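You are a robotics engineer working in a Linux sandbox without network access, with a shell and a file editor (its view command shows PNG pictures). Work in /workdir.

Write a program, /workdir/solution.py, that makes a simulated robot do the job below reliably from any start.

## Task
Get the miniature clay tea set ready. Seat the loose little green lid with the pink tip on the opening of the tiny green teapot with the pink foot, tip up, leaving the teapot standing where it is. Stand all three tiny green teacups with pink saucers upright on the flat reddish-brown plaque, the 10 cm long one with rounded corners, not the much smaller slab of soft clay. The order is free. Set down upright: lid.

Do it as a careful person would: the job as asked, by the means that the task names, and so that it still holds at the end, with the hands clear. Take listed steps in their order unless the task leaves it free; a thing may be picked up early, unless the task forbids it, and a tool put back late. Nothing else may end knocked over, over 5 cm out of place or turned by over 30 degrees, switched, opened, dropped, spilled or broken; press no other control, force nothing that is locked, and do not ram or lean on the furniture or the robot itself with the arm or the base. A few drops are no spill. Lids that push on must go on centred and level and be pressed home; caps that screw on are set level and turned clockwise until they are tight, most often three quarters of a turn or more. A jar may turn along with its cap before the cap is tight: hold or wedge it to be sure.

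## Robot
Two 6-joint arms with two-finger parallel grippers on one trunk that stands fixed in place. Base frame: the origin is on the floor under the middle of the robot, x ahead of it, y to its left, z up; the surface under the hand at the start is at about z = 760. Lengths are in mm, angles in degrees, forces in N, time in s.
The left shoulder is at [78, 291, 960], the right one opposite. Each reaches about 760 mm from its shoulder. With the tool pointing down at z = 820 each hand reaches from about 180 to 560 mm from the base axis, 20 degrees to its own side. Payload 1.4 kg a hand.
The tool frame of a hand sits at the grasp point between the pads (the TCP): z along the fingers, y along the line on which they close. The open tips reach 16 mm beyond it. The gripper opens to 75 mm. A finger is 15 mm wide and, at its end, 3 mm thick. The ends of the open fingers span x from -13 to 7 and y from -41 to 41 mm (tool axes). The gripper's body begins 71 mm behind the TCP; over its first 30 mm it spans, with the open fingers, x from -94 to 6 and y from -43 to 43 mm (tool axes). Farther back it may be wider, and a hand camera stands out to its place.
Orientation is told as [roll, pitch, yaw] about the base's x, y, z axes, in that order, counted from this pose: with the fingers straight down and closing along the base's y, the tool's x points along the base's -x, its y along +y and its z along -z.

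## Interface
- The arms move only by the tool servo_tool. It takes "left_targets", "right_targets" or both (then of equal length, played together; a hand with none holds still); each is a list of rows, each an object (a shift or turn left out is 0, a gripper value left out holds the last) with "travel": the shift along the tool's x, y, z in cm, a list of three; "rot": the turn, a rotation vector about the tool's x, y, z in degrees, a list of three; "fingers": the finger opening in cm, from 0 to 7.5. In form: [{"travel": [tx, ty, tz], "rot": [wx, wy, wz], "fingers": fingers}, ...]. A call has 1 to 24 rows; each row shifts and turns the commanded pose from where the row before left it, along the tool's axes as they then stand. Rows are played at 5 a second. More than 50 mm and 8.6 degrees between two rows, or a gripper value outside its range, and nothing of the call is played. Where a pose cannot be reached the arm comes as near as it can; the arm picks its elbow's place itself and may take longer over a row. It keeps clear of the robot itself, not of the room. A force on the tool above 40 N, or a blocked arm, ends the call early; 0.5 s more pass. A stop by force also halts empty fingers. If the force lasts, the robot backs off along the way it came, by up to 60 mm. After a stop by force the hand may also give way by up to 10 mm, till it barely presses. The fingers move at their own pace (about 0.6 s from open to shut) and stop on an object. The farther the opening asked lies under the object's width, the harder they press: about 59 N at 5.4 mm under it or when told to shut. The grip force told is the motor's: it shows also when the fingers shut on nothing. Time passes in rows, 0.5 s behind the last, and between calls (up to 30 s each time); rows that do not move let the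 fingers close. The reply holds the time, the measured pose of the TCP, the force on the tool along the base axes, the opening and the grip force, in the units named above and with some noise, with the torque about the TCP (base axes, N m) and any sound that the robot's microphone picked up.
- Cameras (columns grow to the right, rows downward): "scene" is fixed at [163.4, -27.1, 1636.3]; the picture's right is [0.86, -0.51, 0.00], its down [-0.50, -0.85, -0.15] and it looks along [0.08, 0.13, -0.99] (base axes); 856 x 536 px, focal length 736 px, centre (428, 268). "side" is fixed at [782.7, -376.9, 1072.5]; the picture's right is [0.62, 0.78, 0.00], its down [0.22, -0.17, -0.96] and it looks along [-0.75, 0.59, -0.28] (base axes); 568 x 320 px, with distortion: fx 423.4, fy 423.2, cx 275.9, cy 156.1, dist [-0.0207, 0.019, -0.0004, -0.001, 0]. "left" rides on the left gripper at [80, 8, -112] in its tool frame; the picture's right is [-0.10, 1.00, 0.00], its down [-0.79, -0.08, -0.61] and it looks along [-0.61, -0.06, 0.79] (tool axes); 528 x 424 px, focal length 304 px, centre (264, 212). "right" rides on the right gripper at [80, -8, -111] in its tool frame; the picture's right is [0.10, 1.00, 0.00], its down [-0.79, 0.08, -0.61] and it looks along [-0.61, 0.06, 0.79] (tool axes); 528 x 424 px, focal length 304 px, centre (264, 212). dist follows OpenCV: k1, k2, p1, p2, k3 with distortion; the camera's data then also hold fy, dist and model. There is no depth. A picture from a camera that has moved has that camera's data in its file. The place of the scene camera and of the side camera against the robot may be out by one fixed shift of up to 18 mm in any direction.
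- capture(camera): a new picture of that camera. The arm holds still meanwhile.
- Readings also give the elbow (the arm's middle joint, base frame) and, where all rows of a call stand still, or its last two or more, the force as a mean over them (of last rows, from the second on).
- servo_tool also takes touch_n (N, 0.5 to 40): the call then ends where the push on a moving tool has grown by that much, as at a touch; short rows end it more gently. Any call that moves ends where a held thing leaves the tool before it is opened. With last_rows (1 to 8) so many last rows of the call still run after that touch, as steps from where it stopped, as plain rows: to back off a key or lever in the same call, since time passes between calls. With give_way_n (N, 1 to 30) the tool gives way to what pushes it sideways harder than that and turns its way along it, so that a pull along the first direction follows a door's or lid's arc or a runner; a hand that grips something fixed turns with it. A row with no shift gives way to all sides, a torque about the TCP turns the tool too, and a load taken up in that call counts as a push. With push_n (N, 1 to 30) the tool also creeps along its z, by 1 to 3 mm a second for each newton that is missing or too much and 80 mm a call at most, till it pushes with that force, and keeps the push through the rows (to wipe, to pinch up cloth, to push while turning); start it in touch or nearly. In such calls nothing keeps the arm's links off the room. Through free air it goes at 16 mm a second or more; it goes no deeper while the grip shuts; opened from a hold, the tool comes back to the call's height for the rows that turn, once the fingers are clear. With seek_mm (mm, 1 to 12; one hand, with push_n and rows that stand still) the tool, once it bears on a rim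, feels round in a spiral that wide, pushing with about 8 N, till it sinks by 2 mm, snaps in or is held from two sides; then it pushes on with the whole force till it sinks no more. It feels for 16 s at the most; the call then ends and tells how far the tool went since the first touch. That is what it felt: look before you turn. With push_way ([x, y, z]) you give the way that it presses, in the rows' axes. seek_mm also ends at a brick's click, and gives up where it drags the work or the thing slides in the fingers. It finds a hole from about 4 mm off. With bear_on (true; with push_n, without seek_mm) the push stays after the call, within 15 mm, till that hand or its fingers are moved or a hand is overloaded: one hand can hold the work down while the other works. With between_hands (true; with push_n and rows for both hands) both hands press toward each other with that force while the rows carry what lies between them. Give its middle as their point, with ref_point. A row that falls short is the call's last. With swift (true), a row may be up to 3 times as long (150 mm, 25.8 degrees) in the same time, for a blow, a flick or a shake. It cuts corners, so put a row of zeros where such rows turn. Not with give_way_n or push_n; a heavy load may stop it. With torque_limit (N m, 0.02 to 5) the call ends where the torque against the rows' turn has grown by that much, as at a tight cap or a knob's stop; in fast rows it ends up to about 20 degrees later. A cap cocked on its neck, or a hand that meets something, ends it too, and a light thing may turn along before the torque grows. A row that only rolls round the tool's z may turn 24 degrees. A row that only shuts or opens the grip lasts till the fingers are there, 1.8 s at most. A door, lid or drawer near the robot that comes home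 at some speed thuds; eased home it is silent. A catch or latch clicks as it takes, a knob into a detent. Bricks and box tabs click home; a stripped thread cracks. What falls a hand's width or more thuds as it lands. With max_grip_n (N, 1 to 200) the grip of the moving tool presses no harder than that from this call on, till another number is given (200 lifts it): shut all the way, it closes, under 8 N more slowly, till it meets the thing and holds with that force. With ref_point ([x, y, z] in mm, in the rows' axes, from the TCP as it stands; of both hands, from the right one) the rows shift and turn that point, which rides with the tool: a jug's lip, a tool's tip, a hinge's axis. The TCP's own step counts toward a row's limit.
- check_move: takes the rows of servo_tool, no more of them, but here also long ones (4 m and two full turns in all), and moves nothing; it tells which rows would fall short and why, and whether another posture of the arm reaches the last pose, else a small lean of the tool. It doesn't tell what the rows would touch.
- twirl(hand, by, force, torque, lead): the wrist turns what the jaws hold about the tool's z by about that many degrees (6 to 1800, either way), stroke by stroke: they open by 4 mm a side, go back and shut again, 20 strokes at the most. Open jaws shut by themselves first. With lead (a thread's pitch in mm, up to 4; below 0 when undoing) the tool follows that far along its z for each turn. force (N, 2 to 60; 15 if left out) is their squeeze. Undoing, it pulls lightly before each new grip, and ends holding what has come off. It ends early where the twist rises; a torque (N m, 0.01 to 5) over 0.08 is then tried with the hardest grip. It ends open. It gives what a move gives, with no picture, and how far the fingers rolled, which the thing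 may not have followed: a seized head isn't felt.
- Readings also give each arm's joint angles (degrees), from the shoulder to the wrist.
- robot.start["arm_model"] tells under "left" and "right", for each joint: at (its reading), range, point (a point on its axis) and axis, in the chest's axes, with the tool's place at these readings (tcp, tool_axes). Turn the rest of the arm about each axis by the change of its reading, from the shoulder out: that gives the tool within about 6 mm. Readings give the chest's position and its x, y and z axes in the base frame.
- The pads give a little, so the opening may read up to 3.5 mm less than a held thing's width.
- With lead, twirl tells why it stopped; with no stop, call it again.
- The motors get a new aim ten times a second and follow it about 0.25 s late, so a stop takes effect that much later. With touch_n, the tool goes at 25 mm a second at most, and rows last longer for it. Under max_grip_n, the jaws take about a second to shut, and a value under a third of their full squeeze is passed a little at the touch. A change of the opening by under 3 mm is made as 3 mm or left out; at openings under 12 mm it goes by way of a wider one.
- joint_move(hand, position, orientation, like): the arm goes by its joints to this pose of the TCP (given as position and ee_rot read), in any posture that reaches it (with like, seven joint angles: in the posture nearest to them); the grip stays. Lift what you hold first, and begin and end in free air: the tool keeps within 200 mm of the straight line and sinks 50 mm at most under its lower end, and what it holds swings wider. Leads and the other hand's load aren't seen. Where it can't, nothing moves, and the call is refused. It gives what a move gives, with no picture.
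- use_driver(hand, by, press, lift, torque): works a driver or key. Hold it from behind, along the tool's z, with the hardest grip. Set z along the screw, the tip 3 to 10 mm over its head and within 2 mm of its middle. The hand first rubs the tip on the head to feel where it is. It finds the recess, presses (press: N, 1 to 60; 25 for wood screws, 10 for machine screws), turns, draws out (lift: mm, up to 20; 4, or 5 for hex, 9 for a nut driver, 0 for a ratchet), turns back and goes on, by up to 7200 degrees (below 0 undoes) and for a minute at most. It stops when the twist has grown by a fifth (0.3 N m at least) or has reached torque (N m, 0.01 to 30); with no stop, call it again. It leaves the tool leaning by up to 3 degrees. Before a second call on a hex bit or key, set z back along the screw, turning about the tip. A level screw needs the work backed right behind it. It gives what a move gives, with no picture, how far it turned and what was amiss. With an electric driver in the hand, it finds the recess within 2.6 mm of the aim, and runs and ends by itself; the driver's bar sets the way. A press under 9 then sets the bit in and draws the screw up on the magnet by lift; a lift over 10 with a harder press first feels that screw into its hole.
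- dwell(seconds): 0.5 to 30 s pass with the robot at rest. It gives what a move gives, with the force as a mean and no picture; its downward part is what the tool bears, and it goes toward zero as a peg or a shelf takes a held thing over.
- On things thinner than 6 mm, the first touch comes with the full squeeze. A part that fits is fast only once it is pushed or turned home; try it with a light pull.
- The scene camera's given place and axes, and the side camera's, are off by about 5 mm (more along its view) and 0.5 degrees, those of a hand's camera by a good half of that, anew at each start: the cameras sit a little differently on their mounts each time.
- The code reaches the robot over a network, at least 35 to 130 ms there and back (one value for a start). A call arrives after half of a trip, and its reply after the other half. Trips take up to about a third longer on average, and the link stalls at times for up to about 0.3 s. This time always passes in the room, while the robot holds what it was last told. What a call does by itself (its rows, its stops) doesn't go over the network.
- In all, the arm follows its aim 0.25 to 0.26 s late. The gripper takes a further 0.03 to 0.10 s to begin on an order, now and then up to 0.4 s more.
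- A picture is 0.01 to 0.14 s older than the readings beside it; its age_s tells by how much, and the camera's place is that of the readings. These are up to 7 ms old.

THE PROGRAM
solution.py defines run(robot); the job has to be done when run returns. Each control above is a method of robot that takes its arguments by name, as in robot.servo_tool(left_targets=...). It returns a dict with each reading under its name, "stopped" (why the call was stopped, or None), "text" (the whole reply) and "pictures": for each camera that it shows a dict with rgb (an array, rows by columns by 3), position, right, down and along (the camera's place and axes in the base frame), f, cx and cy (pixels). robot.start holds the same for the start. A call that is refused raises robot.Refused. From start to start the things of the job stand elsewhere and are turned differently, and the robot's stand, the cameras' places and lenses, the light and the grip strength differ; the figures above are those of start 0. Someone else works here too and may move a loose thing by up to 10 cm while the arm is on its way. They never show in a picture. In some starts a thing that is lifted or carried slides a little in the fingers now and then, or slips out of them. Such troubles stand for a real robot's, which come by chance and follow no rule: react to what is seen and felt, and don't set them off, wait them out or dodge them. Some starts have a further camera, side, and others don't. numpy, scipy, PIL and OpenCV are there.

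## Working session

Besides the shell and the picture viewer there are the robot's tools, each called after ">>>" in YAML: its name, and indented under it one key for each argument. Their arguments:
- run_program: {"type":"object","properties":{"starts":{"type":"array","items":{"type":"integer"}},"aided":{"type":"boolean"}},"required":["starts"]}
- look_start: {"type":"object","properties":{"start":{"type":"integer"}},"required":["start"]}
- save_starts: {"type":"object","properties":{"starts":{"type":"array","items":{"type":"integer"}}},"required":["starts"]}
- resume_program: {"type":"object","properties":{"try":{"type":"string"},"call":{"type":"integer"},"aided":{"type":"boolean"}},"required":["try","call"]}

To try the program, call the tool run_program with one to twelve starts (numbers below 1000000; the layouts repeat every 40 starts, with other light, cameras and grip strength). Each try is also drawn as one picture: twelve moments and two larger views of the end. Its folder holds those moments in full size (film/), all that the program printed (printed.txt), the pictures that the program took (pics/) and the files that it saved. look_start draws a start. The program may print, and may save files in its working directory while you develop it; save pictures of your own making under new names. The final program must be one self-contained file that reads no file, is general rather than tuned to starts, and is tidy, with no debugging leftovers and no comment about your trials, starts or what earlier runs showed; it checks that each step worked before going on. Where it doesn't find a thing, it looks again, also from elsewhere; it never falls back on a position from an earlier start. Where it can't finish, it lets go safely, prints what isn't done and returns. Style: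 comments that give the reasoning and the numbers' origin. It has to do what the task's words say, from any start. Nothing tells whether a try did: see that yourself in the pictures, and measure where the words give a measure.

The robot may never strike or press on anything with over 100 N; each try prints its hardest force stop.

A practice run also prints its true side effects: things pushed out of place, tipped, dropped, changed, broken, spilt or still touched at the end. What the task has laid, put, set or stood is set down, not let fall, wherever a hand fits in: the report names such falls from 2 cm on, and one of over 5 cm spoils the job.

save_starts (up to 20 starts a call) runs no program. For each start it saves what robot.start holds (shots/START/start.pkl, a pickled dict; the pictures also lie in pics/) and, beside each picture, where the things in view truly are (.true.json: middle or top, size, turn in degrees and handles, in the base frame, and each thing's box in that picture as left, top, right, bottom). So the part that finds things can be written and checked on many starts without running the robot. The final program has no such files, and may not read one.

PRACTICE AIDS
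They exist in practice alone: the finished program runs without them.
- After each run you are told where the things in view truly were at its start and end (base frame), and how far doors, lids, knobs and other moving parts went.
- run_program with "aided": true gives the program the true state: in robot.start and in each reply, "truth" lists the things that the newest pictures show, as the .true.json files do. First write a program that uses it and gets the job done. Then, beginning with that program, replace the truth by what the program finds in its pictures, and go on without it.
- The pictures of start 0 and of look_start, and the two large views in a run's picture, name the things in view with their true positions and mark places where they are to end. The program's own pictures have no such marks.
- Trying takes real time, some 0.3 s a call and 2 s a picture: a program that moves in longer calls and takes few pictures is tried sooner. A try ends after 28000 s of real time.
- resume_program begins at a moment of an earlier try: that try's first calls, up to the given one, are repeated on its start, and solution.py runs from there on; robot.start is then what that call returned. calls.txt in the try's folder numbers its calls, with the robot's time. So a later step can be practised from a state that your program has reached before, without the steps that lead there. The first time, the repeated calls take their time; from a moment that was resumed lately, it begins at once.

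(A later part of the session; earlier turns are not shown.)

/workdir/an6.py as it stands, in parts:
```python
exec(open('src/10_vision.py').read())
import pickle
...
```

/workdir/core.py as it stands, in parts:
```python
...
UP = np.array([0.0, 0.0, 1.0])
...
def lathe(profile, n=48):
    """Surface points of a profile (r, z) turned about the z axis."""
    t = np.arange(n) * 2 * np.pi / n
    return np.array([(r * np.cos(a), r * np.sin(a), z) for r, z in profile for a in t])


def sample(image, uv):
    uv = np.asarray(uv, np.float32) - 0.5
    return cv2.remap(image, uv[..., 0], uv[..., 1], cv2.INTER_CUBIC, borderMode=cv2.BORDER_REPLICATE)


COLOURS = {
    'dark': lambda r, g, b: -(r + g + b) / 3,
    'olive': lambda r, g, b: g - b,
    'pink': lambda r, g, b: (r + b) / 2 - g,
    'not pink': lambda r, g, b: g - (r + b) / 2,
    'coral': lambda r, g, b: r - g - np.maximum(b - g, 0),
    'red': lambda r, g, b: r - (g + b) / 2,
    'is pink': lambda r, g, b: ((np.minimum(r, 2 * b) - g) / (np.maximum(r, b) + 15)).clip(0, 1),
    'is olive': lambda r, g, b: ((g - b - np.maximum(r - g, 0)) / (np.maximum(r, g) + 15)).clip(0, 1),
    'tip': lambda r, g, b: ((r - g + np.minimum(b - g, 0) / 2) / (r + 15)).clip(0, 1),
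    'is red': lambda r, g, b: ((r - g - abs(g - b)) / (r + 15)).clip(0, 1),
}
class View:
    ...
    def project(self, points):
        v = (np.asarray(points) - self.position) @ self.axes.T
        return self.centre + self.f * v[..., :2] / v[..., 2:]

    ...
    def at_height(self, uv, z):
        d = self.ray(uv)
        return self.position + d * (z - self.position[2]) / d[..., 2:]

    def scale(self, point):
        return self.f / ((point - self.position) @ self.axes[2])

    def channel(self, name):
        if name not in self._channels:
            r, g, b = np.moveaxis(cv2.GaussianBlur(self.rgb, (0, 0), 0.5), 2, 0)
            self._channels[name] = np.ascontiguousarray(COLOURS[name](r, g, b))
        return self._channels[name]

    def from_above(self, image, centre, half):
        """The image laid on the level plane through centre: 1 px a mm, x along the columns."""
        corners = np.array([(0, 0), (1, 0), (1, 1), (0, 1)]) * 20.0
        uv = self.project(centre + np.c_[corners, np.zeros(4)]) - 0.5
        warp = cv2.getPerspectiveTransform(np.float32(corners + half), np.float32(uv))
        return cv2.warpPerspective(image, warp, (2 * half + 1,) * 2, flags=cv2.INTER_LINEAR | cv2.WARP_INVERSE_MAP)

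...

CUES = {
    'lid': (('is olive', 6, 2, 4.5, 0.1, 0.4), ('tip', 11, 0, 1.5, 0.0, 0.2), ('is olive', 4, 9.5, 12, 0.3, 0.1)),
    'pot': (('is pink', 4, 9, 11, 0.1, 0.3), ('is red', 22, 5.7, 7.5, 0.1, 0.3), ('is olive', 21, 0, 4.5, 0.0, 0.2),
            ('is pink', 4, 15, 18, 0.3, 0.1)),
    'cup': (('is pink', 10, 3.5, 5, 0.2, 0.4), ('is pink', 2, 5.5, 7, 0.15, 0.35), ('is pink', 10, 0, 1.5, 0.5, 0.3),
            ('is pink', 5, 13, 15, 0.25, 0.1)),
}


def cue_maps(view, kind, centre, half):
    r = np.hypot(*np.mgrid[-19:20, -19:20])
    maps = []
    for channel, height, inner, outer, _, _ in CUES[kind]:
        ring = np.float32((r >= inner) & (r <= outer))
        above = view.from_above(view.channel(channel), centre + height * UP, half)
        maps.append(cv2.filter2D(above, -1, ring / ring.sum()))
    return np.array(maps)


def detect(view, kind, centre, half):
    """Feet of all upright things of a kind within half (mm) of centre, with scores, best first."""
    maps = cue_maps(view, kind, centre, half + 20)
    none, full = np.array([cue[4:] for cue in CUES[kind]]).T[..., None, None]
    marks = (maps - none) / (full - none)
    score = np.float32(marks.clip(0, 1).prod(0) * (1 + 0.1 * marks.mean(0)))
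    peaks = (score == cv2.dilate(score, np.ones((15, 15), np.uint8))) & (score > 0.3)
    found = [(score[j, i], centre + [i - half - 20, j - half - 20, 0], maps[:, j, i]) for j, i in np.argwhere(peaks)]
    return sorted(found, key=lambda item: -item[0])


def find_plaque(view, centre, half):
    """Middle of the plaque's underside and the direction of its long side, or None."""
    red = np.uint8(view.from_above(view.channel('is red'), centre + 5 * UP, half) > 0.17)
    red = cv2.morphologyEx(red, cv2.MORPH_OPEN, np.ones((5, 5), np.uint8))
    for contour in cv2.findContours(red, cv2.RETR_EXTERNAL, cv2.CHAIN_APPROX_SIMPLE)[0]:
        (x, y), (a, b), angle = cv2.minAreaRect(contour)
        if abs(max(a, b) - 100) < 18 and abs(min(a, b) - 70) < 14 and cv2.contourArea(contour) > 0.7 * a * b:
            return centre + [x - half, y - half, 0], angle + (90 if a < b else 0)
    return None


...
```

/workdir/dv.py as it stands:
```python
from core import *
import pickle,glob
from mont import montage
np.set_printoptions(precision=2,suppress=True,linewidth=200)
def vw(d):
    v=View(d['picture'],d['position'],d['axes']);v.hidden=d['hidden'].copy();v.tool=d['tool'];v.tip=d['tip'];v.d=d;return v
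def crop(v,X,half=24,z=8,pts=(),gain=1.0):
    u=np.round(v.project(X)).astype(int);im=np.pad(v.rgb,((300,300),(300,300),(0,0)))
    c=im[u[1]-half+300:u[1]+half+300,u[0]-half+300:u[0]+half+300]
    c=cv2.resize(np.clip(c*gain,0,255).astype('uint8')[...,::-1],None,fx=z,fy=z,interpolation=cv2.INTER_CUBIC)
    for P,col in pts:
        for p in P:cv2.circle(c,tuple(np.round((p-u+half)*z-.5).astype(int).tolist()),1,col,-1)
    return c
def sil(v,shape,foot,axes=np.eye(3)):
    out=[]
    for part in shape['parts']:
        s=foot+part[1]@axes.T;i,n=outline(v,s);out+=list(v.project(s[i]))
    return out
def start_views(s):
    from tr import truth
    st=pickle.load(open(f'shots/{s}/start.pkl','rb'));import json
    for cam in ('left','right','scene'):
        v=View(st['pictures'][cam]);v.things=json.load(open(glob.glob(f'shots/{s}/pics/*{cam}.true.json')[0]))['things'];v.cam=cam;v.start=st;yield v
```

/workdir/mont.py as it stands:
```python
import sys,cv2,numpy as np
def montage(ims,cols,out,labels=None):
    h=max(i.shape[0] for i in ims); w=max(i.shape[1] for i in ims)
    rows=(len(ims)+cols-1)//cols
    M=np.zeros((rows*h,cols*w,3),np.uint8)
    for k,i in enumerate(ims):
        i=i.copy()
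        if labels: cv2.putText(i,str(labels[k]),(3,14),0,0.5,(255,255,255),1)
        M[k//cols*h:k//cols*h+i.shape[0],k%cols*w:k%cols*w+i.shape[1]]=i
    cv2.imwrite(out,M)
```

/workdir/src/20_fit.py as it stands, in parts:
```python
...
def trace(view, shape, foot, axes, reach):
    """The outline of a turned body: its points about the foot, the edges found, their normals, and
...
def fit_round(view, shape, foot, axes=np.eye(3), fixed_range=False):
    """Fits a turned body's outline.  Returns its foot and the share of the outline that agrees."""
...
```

```bash
cd /workdir && cat runs/015_start40/check.txt; cat > an26.py <<'E'
from dv import *
import sys,time
NAMES={'lid':'clay teapot lid','pot':'clay teapot','cup':'clay teacup with pressed-on saucer'}
def views(pat):
    for f in sorted(glob.glob(pat)):
        for i,d in enumerate(pickle.load(open(f,'rb'))):
            v=vw(d);v.things=d['truth'];v.id=f"{f.split('/')[1][9:]}.{i}";yield v
if __name__=='__main__':
  good={k:[] for k in NAMES};bad={k:[] for k in NAMES};miss={k:[] for k in NAMES};t0=time.time();n_=0
  for v in views(sys.argv[1]):
    hid=cv2.dilate(v.hidden,np.ones((25,25),'uint8'));n_+=1
    c=v.at_height(np.array([264.,150]),760);ALL=find_things(v,c,220)
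    for k,n in NAMES.items():
        B=[t['box'] for t in v.things if t['name']==n and 'box' in t];hit=set()
        for kk,sc,p in ALL:
            if kk!=k:continue
            m=cue_maps(v,k,p,20)[:,20,20]
            u=v.project(p+[0,0,6]);j=[i for i,b in enumerate(B) if b[0]-2<u[0]<b[2]+2 and b[1]-2<u[1]<b[3]+2]
            if j:hit.add(j[0]);good[k].append((sc,m,v.id,v,p))
            else:bad[k].append((sc,m,v.id,v,p))
        for i,b in enumerate(B):
            u=np.array([b[0]+b[2],b[1]+b[3]])/2;p=v.at_height(u,766)
            if i not in hit and 18<u[0]<510 and 18<u[1]<300 and not hid[int(u[1]),int(u[0])] and v.scale(p)>.76 and abs(p-c)[:2].max()<220:miss[k].append((0,0,v.id,v,p-[0,0,6]))
  print((time.time()-t0)/n_,'s a view')
  ims=[];lab=[]
  for k in NAMES:
    g=np.array([np.r_[x[0],x[1]] for x in good[k]]);print(k,len(g),'miss',len(miss[k]),'bad',len(bad[k]));print(np.percentile(g,[0,5,50,95,100],axis=0))
    bad[k].sort(key=lambda x:-x[0]);good[k].sort(key=lambda x:x[0])
    for x in bad[k][:4]:print('  bad',round(x[0],2),x[1],x[2])
    for tag,l in(('bad',bad[k][:4]),('miss',miss[k][:4]),('low',good[k][:2])):
        for x in l:ims.append(cv2.resize(crop(x[3],x[4]+[0,0,6],int(20*x[3].scale(x[4])),4),(128,128)));lab.append(f'{k} {tag} {x[2]}')
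  montage(ims,10,'v/a.png',lab)
E
python - <<'E'
p='src/30_find.py';s=open(p).read()
a=s.index('CUES = {');b=s.index('def cue_maps')
s=s[:a]+'''CUES = {
    'pot': (('is pink', 4, 9, 11, 0.08, 0.22), ('is red', 22, 5.7, 7.5, 0.08, 0.18), ('is olive', 21, 0, 4.5, 0.0, 0.06),
            ('is pink', 4, 15, 18, 0.3, 0.15)),
    'cup': (('is pink', 10, 3.5, 5, 0.17, 0.33), ('is pink', 2, 5.5, 7, 0.15, 0.3), ('hollow', 10, 0, 0, 0.0, 0.1),
            ('is pink', 5, 13, 15, 0.33, 0.22)),
    'lid': (('is olive', 6, 2, 4.5, 0.08, 0.2), ('tip', 11, 0, 1.5, 0.04, 0.15), ('colour', 4, 10, 14, 0.45, 0.25)),
}


'''+s[b:]
s=s.replace("('hollow', 10, 0, 0, 0.0, 0.1)","('is pink', 10, 0, 1.5, 0.55, 0.4)")
a=s.index('def detect');b=s.index('def find_plaque')
s=s[:a]+'''def find_things(view, centre, half):
    """(kind, score, foot) of the upright pots, cups and lids within half (mm) of centre, best first."""
    found = []
    for kind, cues in CUES.items():
        none, full = np.array([cue[4:] for cue in cues]).T[..., None, None]
        marks = (cue_maps(view, kind, centre, half) - none) / (full - none)
        score = np.float32(marks.clip(0, 1).prod(0) * (1 + 0.1 * marks.mean(0)))
        for j, i in np.argwhere((score == cv2.dilate(score, np.ones((15, 15), np.uint8))) & (score > 0.4)):
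            foot = centre + [i - half, j - half, 0]
            if not any(other == 'pot' and np.linalg.norm(view.project(foot + 6 * UP) - view.project(place + 10 * UP))
                       < 14 * view.scale(place) for other, _, place in found):
                found.append((kind, score[j, i], foot))
    return sorted(found, key=lambda item: -item[1])


'''+s[b:]
open(p,'w').write(s)
p='src/10_vision.py';s=open(p).read()
s=s.replace("    'is red':","    'colour': lambda r, g, b: 1 - (np.minimum(np.minimum(r, g), b) + 15) / (np.maximum(np.maximum(r, g), b) + 15),\n    'is red':")
open(p,'w').write(s)
E
cat src/10_vision.py src/20_fit.py src/30_find.py src/40_arm.py > core.py; python an26.py 'runs/015*/log.pkl'
```

```text
{'stopped': None, 'text': 'every row is in reach', 'every row is in reach': '', 'truth': [{'name': 'clay teapot lid', 'centre': [258.0, 226.0, 766.0], 'size': [12.0, 12.0, 13.0], 'yaw': 67.0, 'tilt': 0, 'foot_top_z': [760.0, 773.0]}, {'name': 'clay teapot', 'centre': [381.0, 160.0, 771.0], 'size': [34.0, 24.0, 23.0], 'yaw': -77.0, 'tilt': 0, 'foot_top_z': [760.0, 783.0]}, {'name': 'clay teacup with pressed-on saucer', 'centre': [420.0, -43.0, 770.0], 'size': [18.0, 16.0, 12.0], 'yaw': 47.0, 'tilt': 0, 'foot_top_z': [764.0, 776.0]}, {'name': 'clay base plaque', 'top': [280.0, 50.0, 766.0], 'size': [88.0, 60.0], 'yaw': -90.0}, {'name': 'clay teacup with pressed-on saucer', 'centre': [415.0, -86.0, 769.0], 'size': [17.0, 15.0, 11.0], 'yaw': -128.0, 'tilt': 0, 'foot_top_z': [764.0, 775.0]}, {'name': 'clay teacup with pressed-on saucer', 'centre': [368.0, -68.0, 765.0], 'size': [18.0, 15.0, 10.0], 'yaw': 169.0, 'tilt': 0, 'foot_top_z': [760.0, 770.0]}, {'name': 'clay plum', 'centre': [409.0, -360.0, 773.0], 'size': [9.0, 8.0, 11.0], 'yaw': -40.0, 'tilt':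 0, 'foot_top_z': [768.0, 779.0]}, {'name': 'clay base plaque', 'centre': [280.0, 50.0, 763.0], 'size': [100.0, 70.0, 6.0], 'yaw': -90.0, 'tilt': 0, 'foot_top_z': [760.0, 766.0]}, {'name': 'clay lemon', 'centre': [409.0, -326.0, 773.0], 'size': [9.0, 8.0, 11.0], 'yaw': -90.0, 'tilt': 0, 'foot_top_z': [768.0, 779.0]}, {'name': 'clay pail', 'centre': [451.0, -372.0, 777.0], 'size': [12.0, 12.0, 18.0], 'yaw': -90.0, 'tilt': 0, 'foot_top_z': [768.0, 786.0]}, {'name': 'clay cooking pot', 'centre': [449.0, -336.0, 774.0], 'size': [21.0, 21.0, 12.0], 'yaw': -90.0, 'tilt': 0, 'foot_top_z': [768.0, 780.0]}, {'name': 'clay water pitcher', 'centre': [453.0, -302.0, 776.0], 'size': [18.0, 18.0, 17.0], 'yaw': -90.0, 'tilt': 0, 'foot_top_z': [768.0, 785.0]}, {'name': 'clay plate', 'centre': [407.0, -252.0, 769.0], 'size': [20.0, 20.0, 3.0], 'yaw': -90.0, 'tilt': 0, 'foot_top_z': [768.0, 771.0]}, {'name': 'orange clay figurine', 'centre': [412.0, 67.0, 779.0], 'size': [26.0, 15.0, 38.0], 'yaw': -90.0, 'tilt': 0, 'foot_top_z': [760.0, 798.0]}, {'name': 'clay griddle', 'centre': [447.0, -260.0, 770.0], 'size': [35.0, 23.0, 5.0], 'yaw': -110.0, 'tilt': 0, 'foot_top_z': [768.0, 773.0]}, {'name': 'display board', 'centre': [465.0, -290.0, 764.0], 'size': [240.0, 170.0, 8.0], 'yaw': -90.0, 'tilt': 0, 'foot_top_z': [760.0, 768.0]}], 'pictures': {}}
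{'stopped': None, 'text': 'every row is in reach', 'every row is in reach': '', 'truth': [{'name': 'clay teapot lid', 'centre': [258.0, 226.0, 766.0], 'size': [12.0, 12.0, 13.0], 'yaw': 67.0, 'tilt': 0, 'foot_top_z': [760.0, 773.0]}, {'name': 'clay teapot', 'centre': [381.0, 160.0, 771.0], 'size': [34.0, 24.0, 23.0], 'yaw': -77.0, 'tilt': 0, 'foot_top_z': [760.0, 783.0]}, {'name': 'clay teacup with pressed-on saucer', 'centre': [420.0, -43.0, 770.0], 'size': [18.0, 16.0, 12.0], 'yaw': 47.0, 'tilt': 0, 'foot_top_z': [764.0, 776.0]}, {'name': 'clay base plaque', 'top': [280.0, 50.0, 766.0], 'size': [88.0, 60.0], 'yaw': -90.0}, {'name': 'clay teacup with pressed-on saucer', 'centre': [415.0, -86.0, 769.0], 'size': [17.0, 15.0, 11.0], 'yaw': -128.0, 'tilt': 0, 'foot_top_z': [764.0, 775.0]}, {'name': 'clay teacup with pressed-on saucer', 'centre': [368.0, -68.0, 765.0], 'size': [18.0, 15.0, 10.0], 'yaw': 169.0, 'tilt': 0, 'foot_top_z': [760.0, 770.0]}, {'name': 'clay plum', 'centre': [409.0, -360.0, 773.0], 'size': [9.0, 8.0, 11.0], 'yaw': -40.0, 'tilt': 0, 'foot_top_z': [768.0, 779.0]}, {'name': 'clay base plaque', 'centre': [280.0, 50.0, 763.0], 'size': [100.0, 70.0, 6.0], 'yaw': -90.0, 'tilt': 0, 'foot_top_z': [760.0, 766.0]}, {'name': 'clay lemon', 'centre': [409.0, -326.0, 773.0], 'size': [9.0, 8.0, 11.0], 'yaw': -90.0, 'tilt': 0, 'foot_top_z': [768.0, 779.0]}, {'name': 'clay pail', 'centre': [451.0, -372.0, 777.0], 'size': [12.0, 12.0, 18.0], 'yaw': -90.0, 'tilt': 0, 'foot_top_z': [768.0, 786.0]}, {'name': 'clay cooking pot', 'centre': [449.0, -336.0, 774.0], 'size': [21.0, 21.0, 12.0], 'yaw': -90.0, 'tilt': 0, 'foot_top_z': [768.0, 780.0]}, {'name': 'clay water pitcher', 'centre': [453.0, -302.0, 776.0], 'size': [18.0, 18.0, 17.0], 'yaw': -90.0, 'tilt': 0, 'foot_top_z':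 [768.0, 785.0]}, {'name': 'clay plate', 'centre': [407.0, -252.0, 769.0], 'size': [20.0, 20.0, 3.0], 'yaw': -90.0, 'tilt': 0, 'foot_top_z': [768.0, 771.0]}, {'name': 'orange clay figurine', 'centre': [412.0, 67.0, 779.0], 'size': [26.0, 15.0, 38.0], 'yaw': -90.0, 'tilt': 0, 'foot_top_z': [760.0, 798.0]}, {'name': 'clay griddle', 'centre': [447.0, -260.0, 770.0], 'size': [35.0, 23.0, 5.0], 'yaw': -110.0, 'tilt': 0, 'foot_top_z': [768.0, 773.0]}, {'name': 'display board', 'centre': [465.0, -290.0, 764.0], 'size': [240.0, 170.0, 8.0], 'yaw': -90.0, 'tilt': 0, 'foot_top_z': [760.0, 768.0]}], 'pictures': {}}
0.134942885239919 s a view
lid 0 miss 0 bad 608Traceback (most recent call last):
  File "/workdir/an26.py", line 27, in <module>
    g=np.array([np.r_[x[0],x[1]] for x in good[k]]);print(k,len(g),'miss',len(miss[k]),'bad',len(bad[k]));print(np.percentile(g,[0,5,50,95,100],axis=0))
                                                                                                                ~~~~~~~~~~~~~^^^^^^^^^^^^^^^^^^^^^^^^^^
    return _quantile_unchecked(
        a, q, axis, out, overwrite_input, method, keepdims, weights)
    return _ureduce(a,
                    func=_quantile_ureduce_func,
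    ...<5 lines>...
                    overwrite_input=overwrite_input,
                    method=method)
    r = func(a, **kwargs)
    result = _quantile(arr,
                       quantiles=q,
    ...<2 lines>...
                       out=out,
                       weights=wgt)
    slices_having_nans = np.isnan(arr[-1, ...])
                                  ~~~^^^^^^^^^
IndexError: index -1 is out of bounds for axis 0 with size 0
```

View /workdir/v/a.png

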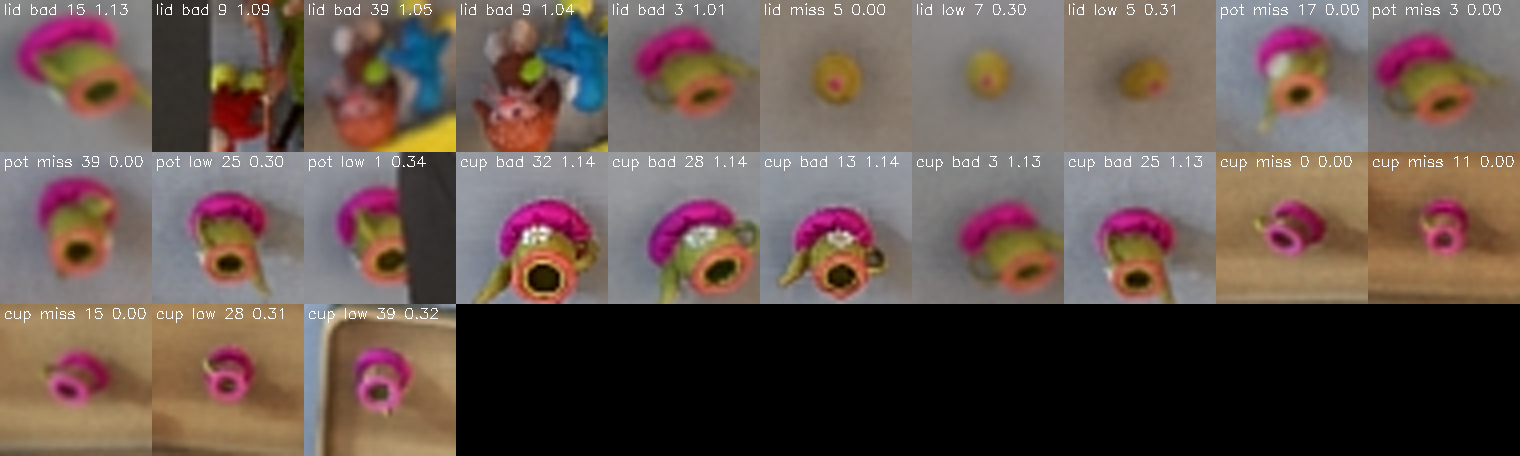

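```bash
cd /workdir && cat > an26.py <<'E'
from dv import *
import sys,time
NAMES={'lid':'clay teapot lid','pot':'clay teapot','cup':'clay teacup with pressed-on saucer'}
def views(pat):
    for f in sorted(glob.glob(pat)):
        L=pickle.load(open(f,'rb'));T=[t for d in L for t in d['truth'] if 'centre' in t]
        for i,d in enumerate(L):
            v=vw(d);v.things={k:[np.array(p) for p in {tuple(t['centre'][:2]+t['foot_top_z'][:1]) for t in T if t['name']==n}] for k,n in NAMES.items()};v.id=f"{f.split('/')[1][9:]}.{i}";yield v
if __name__=='__main__':
  good={k:[] for k in NAMES};bad={k:[] for k in NAMES};miss={k:[] for k in NAMES};t0=time.time();n_=0
  for v in views(sys.argv[1]):
    if v.d['tag']=='plaque':continue
    hid=cv2.dilate(v.hidden,np.ones((45,45),'uint8'));n_+=1
    c=v.at_height(np.array([264.,150]),760);ALL=find_things(v,c,220)
    for k in NAMES:
        B=v.things[k];hit=set()
        for kk,sc,p in ALL:
            if kk!=k:continue
            m=cue_maps(v,k,p,20)[:,20,20]
            j=[i for i,b in enumerate(B) if np.hypot(*(b-p)[:2])<22]
            if j:j.sort(key=lambda i:np.hypot(*(B[i]-p)[:2]));hit.add(j[0]);good[k].append((sc,m,v.id,v,p))
            else:bad[k].append((sc,m,v.id,v,p))
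        for i,p in enumerate(B):
            u=v.project(p+[0,0,6])
            if i not in hit and 28<u[0]<500 and 28<u[1]<300 and not hid[int(u[1]),int(u[0])] and v.scale(p)>.76 and abs(p-c)[:2].max()<210:miss[k].append((0,0,v.id,v,p))
  print((time.time()-t0)/n_,'s a view')
  ims=[];lab=[]
  for k in NAMES:
    g=np.array([np.r_[x[0],x[1]] for x in good[k]]);print(k,len(g),'miss',len(miss[k]),'bad',len(bad[k]));print(np.percentile(g,[0,5,50,95,100],axis=0))
    bad[k].sort(key=lambda x:-x[0]);good[k].sort(key=lambda x:x[0])
    for x in bad[k][:4]:print('  bad',round(x[0],2),x[1],x[2])
    for tag,l in(('bad',bad[k][:4]),('miss',miss[k][:4]),('low',good[k][:2])):
        for x in l:ims.append(cv2.resize(crop(x[3],x[4]+[0,0,6],int(20*x[3].scale(x[4])),4),(128,128)));lab.append(f'{k} {tag} {x[2]}')
  montage(ims,10,'v/a.png',lab)
E
python an26.py 'runs/015*/log.pkl'
```

```text
0.1364740082195827 s a view
lid 35 miss 0 bad 440
[[1.17 0.2  0.2  0.03]
 [1.19 0.23 0.34 0.03]
 [1.24 0.29 0.44 0.09]
 [1.28 0.34 0.52 0.13]
 [1.29 0.43 0.54 0.16]]
  bad 1.38 [0.43 0.81 0.15] 73.14
  bad 1.37 [0.48 0.78 0.24] 50.15
  bad 1.36 [0.42 0.79 0.24] 70.14
  bad 1.31 [0.35 0.64 0.12] 73.12
pot 61 miss 0 bad 325
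[[0.7  0.19 0.14 0.06 0.02]
 [0.99 0.22 0.17 0.08 0.02]
 [1.26 0.43 0.29 0.24 0.06]
 [1.31 0.5  0.4  0.41 0.14]
 [1.32 0.51 0.41 0.46 0.18]]
  bad 1.3 [0.23 0.19 0.49 0.04] 62.13
  bad 1.29 [0.27 0.19 0.46 0.05] 55.13
  bad 1.28 [0.26 0.21 0.43 0.07] 70.13
  bad 1.28 [0.29 0.2  0.44 0.08] 55.14
cup 108 miss 112 bad 188
[[0.47 0.14 0.24 0.   0.04]
 [0.93 0.33 0.3  0.01 0.05]
 [1.22 0.5  0.52 0.13 0.18]
 [1.27 0.6  0.63 0.34 0.22]
 [1.29 0.62 0.67 0.4  0.24]]
  bad 1.24 [0.37 0.5  0.04 0.05] 75.5
  bad 1.22 [0.46 0.66 0.19 0.21] 50.3
  bad 1.19 [0.2  0.24 0.07 0.09] 75.8
  bad 1.18 [0.36 0.46 0.34 0.06] 50.15
```

View /workdir/v/a.png

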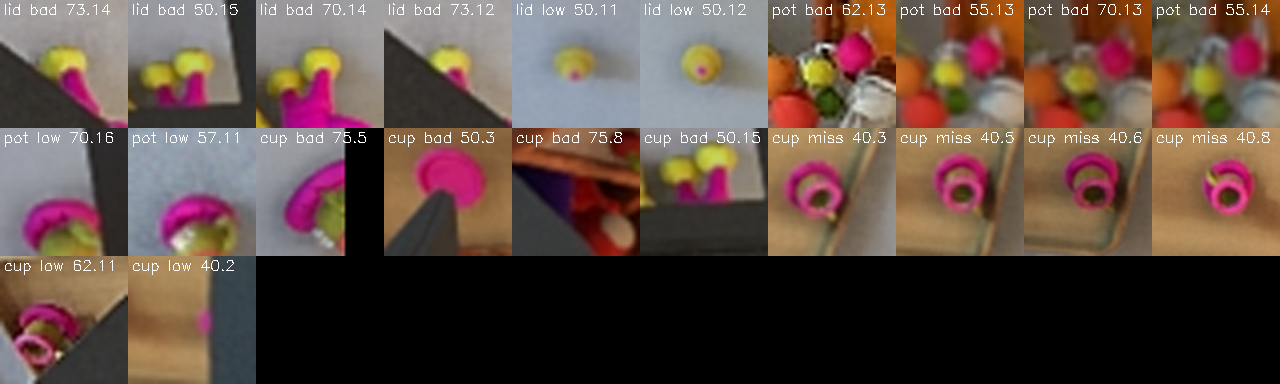

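```bash
cd /workdir && python - <<'E'
p='src/30_find.py';s=open(p).read()
b=s.index('def find_plaque')
s='''

CUES = {
    'pot': (('is red', 22, 6.6, 20, 0.06, 0.15), ('is olive', 21, 2, 50, 0.02, 0.1), ('is pink', 4, 10, 70, 0.2, 0.4),
            ('is pink', 4, 19, 90, 0.25, 0.1)),
    'cup': (('is pink', 9.5, 4.2, 15, 0.12, 0.3), ('is pink', 2, 6.3, 60, 0.2, 0.4), ('is pink', 9.5, 1, 30, 0.5, 0.35),
            ('is pink', 5, 14, 90, 0.25, 0.1)),
    'lid': (('is olive', 6, 3.7, 35, 0.08, 0.2), ('tip', 11, 0.7, 50, 0.06, 0.2), ('is olive', 4, 10, 90, 0.2, 0.08),
            ('is pink', 4, 10, 100, 0.25, 0.1), ('is red', 6, 4.2, 60, 0.15, 0.05)),
}


def find_things(view, centre, half):
    """(kind, score, foot) of the upright pots, cups and lids within half (mm) of centre, best first."""
    found = []
    around = np.exp(2j * np.pi * np.arange(16) / 16)
    for kind, cues in CUES.items():
        y, x = np.mgrid[20:2 * half + 21, 20:2 * half + 21].reshape(2, -1)
        score, marks = np.ones(len(x)), np.zeros(len(x))
        raw = np.zeros((len(x), 0))
        for channel, height, radius, percent, none, full in cues:
            above = view.from_above(view.channel(channel), centre + height * UP, half + 20)
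            ring = np.round(radius * around)
            if not raw.shape[1]:
                keep = above[y + int(ring[0].imag), x + int(ring[0].real)] + above[y, x - int(ring[0].real)] > none
                x, y, score, marks, raw = x[keep], y[keep], score[keep], marks[keep], raw[keep]
            values = np.sort(above[y[:, None] + ring.imag.astype(int), x[:, None] + ring.real.astype(int)])[:, round(percent * 0.15)]
            mark = (values - none) / (full - none)
            raw = np.c_[raw, values]
            score, marks = score * mark.clip(0, 1), marks + mark
            keep = score > 0.3
            x, y, score, marks, raw = x[keep], y[keep], score[keep], marks[keep], raw[keep]
        score = score * (1 + 0.02 * marks)
        for k in np.argsort(-score):
            foot = centre + [x[k] - half - 20, y[k] - half - 20, 0]
            if all(np.linalg.norm(foot - place) > 12 for other, _, place, _ in found if other == kind):
                found.append((kind, score[k], foot, raw[k]))
    return sorted(found, key=lambda item: -item[1])


'''+s[b:]
open(p,'w').write(s)
p='src/10_vision.py';s=open(p).read()
s=s.replace("np.minimum(r, 2 * b)","np.minimum(r, 1.5 * b)")
import re
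s=re.sub(r"    'colour'.*\n","",s)
open(p,'w').write(s)
s=open('an26.py').read()
s=s.replace("for kk,sc,p in ALL","for kk,sc,p,m in ALL").replace("            m=cue_maps(v,k,p,20)[:,20,20]\n","")
open('an26.py','w').write(s)
E
cat src/10_vision.py src/20_fit.py src/30_find.py src/40_arm.py > core.py; python an26.py 'runs/015*/log.pkl'
```

```text
0.03542978082384382 s a view
lid 33 miss 0 bad 129
[[1.16 0.22 0.25 0.   0.01 0.  ]
 [1.16 0.25 0.38 0.   0.04 0.  ]
 [1.19 0.31 0.53 0.02 0.07 0.  ]
 [1.21 0.35 0.63 0.05 0.09 0.  ]
 [1.21 0.37 0.64 0.06 0.1  0.  ]]
  bad 1.2 [0.26 0.63 0.01 0.08 0.  ] 68.13
  bad 1.17 [0.39 0.35 0.06 0.09 0.  ] 55.14
  bad 1.17 [0.37 0.24 0.03 0.   0.  ] 73.6
  bad 1.17 [0.43 0.21 0.05 0.02 0.  ] 62.6
pot 53 miss 1 bad 0
[[1.09 0.16 0.14 0.44 0.01]
 [1.12 0.17 0.18 0.51 0.03]
 [1.19 0.31 0.29 0.66 0.08]
 [1.23 0.41 0.4  0.76 0.1 ]
 [1.25 0.44 0.48 0.8  0.11]]
cup 216 miss 7 bad 2
[[0.33 0.22 0.27 0.   0.  ]
 [0.57 0.25 0.39 0.   0.  ]
 [1.16 0.4  0.54 0.   0.05]
 [1.19 0.53 0.7  0.15 0.12]
 [1.2  0.57 0.79 0.36 0.19]]
  bad 0.4 [0.24 0.43 0.41 0.08] 55.13
  bad 0.36 [0.24 0.37 0.38 0.14] 57.14
```

View /workdir/v/a.png

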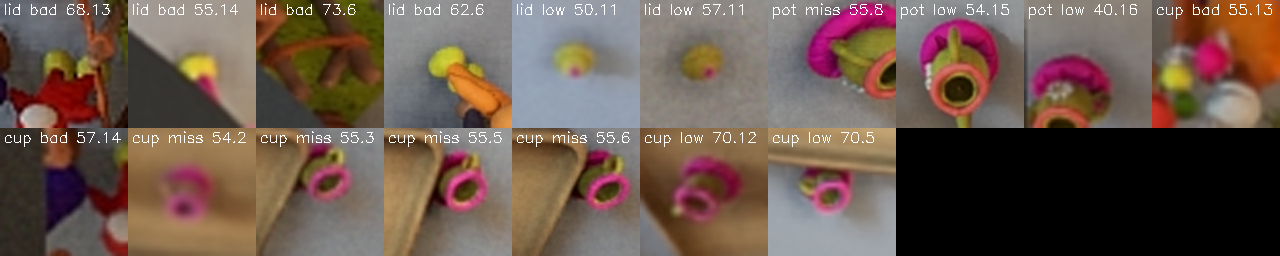

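```bash
cd /workdir && python - <<'E'
p='src/30_find.py';s=open(p).read()
a=s.index("    'cup'");b=s.index('def find_things')
s=s[:a]+'''    'cup': (('is pink', 9.5, 4.2, 15, 0.12, 0.28), ('is pink', 2, 6.3, 85, 0.2, 0.4), ('is pink', 9.5, 1, 30, 0.55, 0.38),
            ('is pink', 5, 14, 90, 0.3, 0.15), ('is red', 9.5, 4.2, 50, 0.4, 0.3)),
    'lid': (('is olive', 6, 3.7, 35, 0.08, 0.2), ('tip', 11, 0.7, 50, 0.08, 0.24), ('plain', 5, 10, 7, 0.5, 0.7),
            ('plain', 5, 14, 20, 0.5, 0.7)),
}


'''+s[b:]
open(p,'w').write(s)
p='src/10_vision.py';s=open(p).read()
s=s.replace("    'is red':","    'plain': lambda r, g, b: (np.minimum(np.minimum(r, g), b) + 5) / np.maximum(np.maximum(r, g), b).clip(60),\n    'is red':")
s=s.replace("np.ascontiguousarray(COLOURS[name](r, g, b))","np.ascontiguousarray(COLOURS[name](r, g, b))\n            if name == 'plain':\n                self._channels[name][self.hidden > 0] = 0")
open(p,'w').write(s)
E
cat src/10_vision.py src/20_fit.py src/30_find.py src/40_arm.py > core.py; python an26.py 'runs/015*/log.pkl'
```

```text
0.032439332348959786 s a view
lid 35 miss 0 bad 0
[[1.13 0.22 0.25 0.82 0.84]
 [1.15 0.25 0.39 0.84 0.85]
 [1.18 0.32 0.53 0.88 0.92]
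 [1.2  0.36 0.63 0.93 1.  ]
 [1.2  0.42 0.64 0.96 1.01]]
pot 53 miss 1 bad 0
[[1.09 0.16 0.14 0.44 0.01]
 [1.12 0.17 0.18 0.51 0.03]
 [1.19 0.31 0.29 0.66 0.08]
 [1.23 0.41 0.4  0.76 0.1 ]
 [1.25 0.44 0.48 0.8  0.11]]
cup 197 miss 22 bad 29
[[0.36 0.22 0.35 0.   0.   0.23]
 [0.45 0.26 0.46 0.   0.   0.26]
 [0.92 0.38 0.66 0.   0.05 0.32]
 [1.23 0.52 0.77 0.22 0.15 0.36]
 [1.24 0.57 0.84 0.45 0.19 0.37]]
  bad 1.1 [0.29 0.41 0.36 0.16 0.  ] 57.14
  bad 0.76 [0.26 0.35 0.36 0.14 0.  ] 57.7
  bad 0.76 [0.23 0.51 0.36 0.16 0.  ] 70.7
  bad 0.65 [0.28 0.42 0.3  0.22 0.  ] 57.12
```

View /workdir/v/a.png

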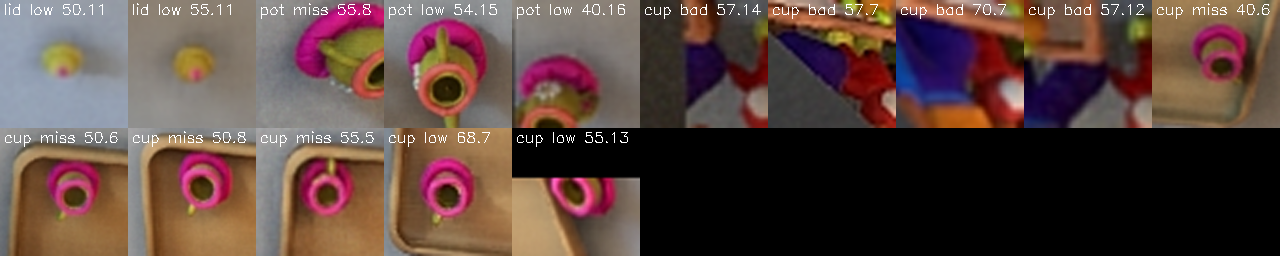

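```bash
cd /workdir && python - <<'E'
p='src/30_find.py';s=open(p).read()
s=s.replace(", ('is red', 9.5, 4.2, 50, 0.4, 0.3))",")")
open(p,'w').write(s)
p='src/10_vision.py';s=open(p).read()
s=s.replace("((np.minimum(r, 1.5 * b) - g) / (np.maximum(r, b) + 15))","((np.minimum(r, 1.5 * b) - g - 2 * np.maximum(b - r, 0)) / (r + 15))")
open(p,'w').write(s)
E
cat src/10_vision.py src/20_fit.py src/30_find.py src/40_arm.py > core.py; python an26.py 'runs/015*/log.pkl' | grep -v '^ \['
cat > an27.py <<'E'
from an26 import *
ims=[];lab=[]
for v in views('runs/015*/log.pkl'):
    if v.d['tag']!='low' or v.d['arm']!='right':continue
    F=[f for f in find_things(v,v.d['at'],25) if f[0]=='cup']
    if not F:print('none',v.id);continue
    foot=F[0][2];out=[]
    for ch,R in(('not pink',3.1),('pink',5.2)):
        sh=dict(parts=[(ch,lathe([(R,9.5)]),None)],anchor=9.5)
        f,q=fit_round(v,sh,foot,fixed_range=True)
        (P,E_,N),=trace(v,sh,f,np.eye(3),2)[0];r=np.linalg.norm(v.at_height(E_,f[2]+9.5)[:,:2]-f[:2],axis=1)
        out.append((f,q,np.median(r)))
    t=np.radians(np.arange(0,360,10));f=out[0][0];best=[]
    for rr,z in((7.5,6),(8.5,6),(9.5,6)):
        best.append(sample(v.channel('is olive'),v.project(f+np.c_[rr*np.cos(t),rr*np.sin(t),z+0*t])[None])[0])
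    b=np.mean(best,0);T=min([t for t in v.d['truth'] if 'teacup' in t['name']],key=lambda t:np.hypot(*(np.array(t['centre'])-v.d['at'])[:2]))
    print(v.id,T['size'],(out[0][0]-foot)[:2],(out[1][0]-out[0][0])[:2],np.r_[out[0][1:],out[1][1:]],'handle',b.argmax()*10,round(b.max(),2),round(np.median(b),2),T['yaw']%360)
    ims.append(crop(v,f+[0,0,6],25,3));lab.append(v.id)
montage(ims,10,'v/a.png',lab)
E
python an27.py
```

```text
0.031832754611968994 s a view
lid 35 miss 0 bad 0
[[1.13 0.22 0.25 0.82 0.84]
pot 53 miss 1 bad 0
[[1.09 0.16 0.14 0.44 0.  ]
cup 227 miss 1 bad 24
[[0.35 0.21 0.39 0.   0.  ]
  bad 0.81 [0.26 0.46 0.4  0.15] 70.13
  bad 0.8 [0.24 0.47 0.38 0.13] 75.13
  bad 0.65 [0.26 0.41 0.43 0.09] 54.13
  bad 0.64 [0.28 0.52 0.45 0.1 ] 55.13
40.6 [18.0, 15.0, 10.0] [-0.47 -0.15] [0.4  0.22] [0.98 3.21 0.48 5.58] handle 170 0.17 0.0 169.0
40.8 [17.0, 15.0, 11.0] [-0.05  0.6 ] [ 0.09 -0.14] [1.   2.92 0.67 5.48] handle 230 0.21 0.0 232.0
50.6 [18.0, 16.0, 12.0] [-0.17 -0.42] [0.5  0.75] [0.5  3.52 0.44 5.59] handle 340 0.31 0.0 336.0
50.8 [17.0, 15.0, 11.0] [0.33 0.05] [ 0.09 -0.05] [0.9  2.95 0.71 5.38] handle 230 0.13 0.0 232.0
54.6 [18.0, 16.0, 12.0] [-0.27  0.77] [0.05 1.1 ] [0.67 3.44 0.35 5.89] handle 50 0.12 0.0 56.0
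54.8 [18.0, 15.0, 10.0] [0.37 0.39] [-0.34 -0.34] [0.65 2.85 0.62 5.44] handle 230 0.26 0.0 282.0
55.6 [18.0, 15.0, 10.0] [ 0.05 -0.03] [ 0.6  -0.22] [0.69 3.31 0.5  5.58] handle 180 0.25 0.0 180.0
55.8 [18.0, 16.0, 12.0] [-0.25  0.1 ] [ 0.09 -0.65] [0.46 3.68 0.4  6.01] handle 180 0.26 0.0 180.0
57.6 [18.0, 16.0, 12.0] [ 0.33 -0.75] [0.21 0.3 ] [0.46 3.63 0.5  5.48] handle 300 0.39 0.0 290.0
57.8 [18.0, 15.0, 10.0] [0.03 0.95] [ 0.18 -0.36] [0.56 3.42 0.69 5.39] handle 290 0.36 0.0 282.0
62.6 [18.0, 15.0, 10.0] [0.04 0.07] [0.23 0.64] [0.71 3.3  0.52 5.51] handle 120 0.41 0.0 115.0
62.8 [18.0, 16.0, 12.0] [-0.55 -0.19] [0.22 1.42] [0.48 3.57 0.4  5.86] handle 60 0.09 0.0 60.0
68.6 [17.0, 15.0, 11.0] [-0.09  0.56] [ 0.11 -0.1 ] [1.   3.05 0.69 5.48] handle 230 0.18 0.0 232.0
68.8 [18.0, 16.0, 12.0] [-0.02  0.67] [ 1.15 -0.37] [0.54 3.41 0.44 5.63] handle 340 0.13 0.0 342.0
70.6 [18.0, 16.0, 12.0] [0.08 0.31] [0.4 0.1] [0.58 3.4  0.42 5.81] handle 290 0.46 0.0 290.0
70.8 [17.0, 15.0, 11.0] [ 0.23 -0.15] [0.17 0.22] [1.   2.99 0.62 5.43] handle 230 0.19 0.0 232.0
73.6 [18.0, 15.0, 10.0] [0.03 1.12] [0.26 0.47] [0.92 3.26 0.54 5.47] handle 120 0.41 0.0 121.0
73.8 [17.0, 15.0, 11.0] [0.21 0.09] [0.19 0.17] [0.98 2.97 0.52 5.43] handle 230 0.18 0.0 232.0
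75.6 [18.0, 15.0, 10.0] [-0.37  0.29] [ 0.15 -0.05] [0.96 3.28 0.44 5.7 ] handle 10 0.1 0.0 14.0
75.8 [18.0, 16.0, 12.0] [-0.13 -0.12] [ 0.38 -0.03] [0.62 3.37 0.48 5.6 ] handle 290 0.38 0.0 290.0
```

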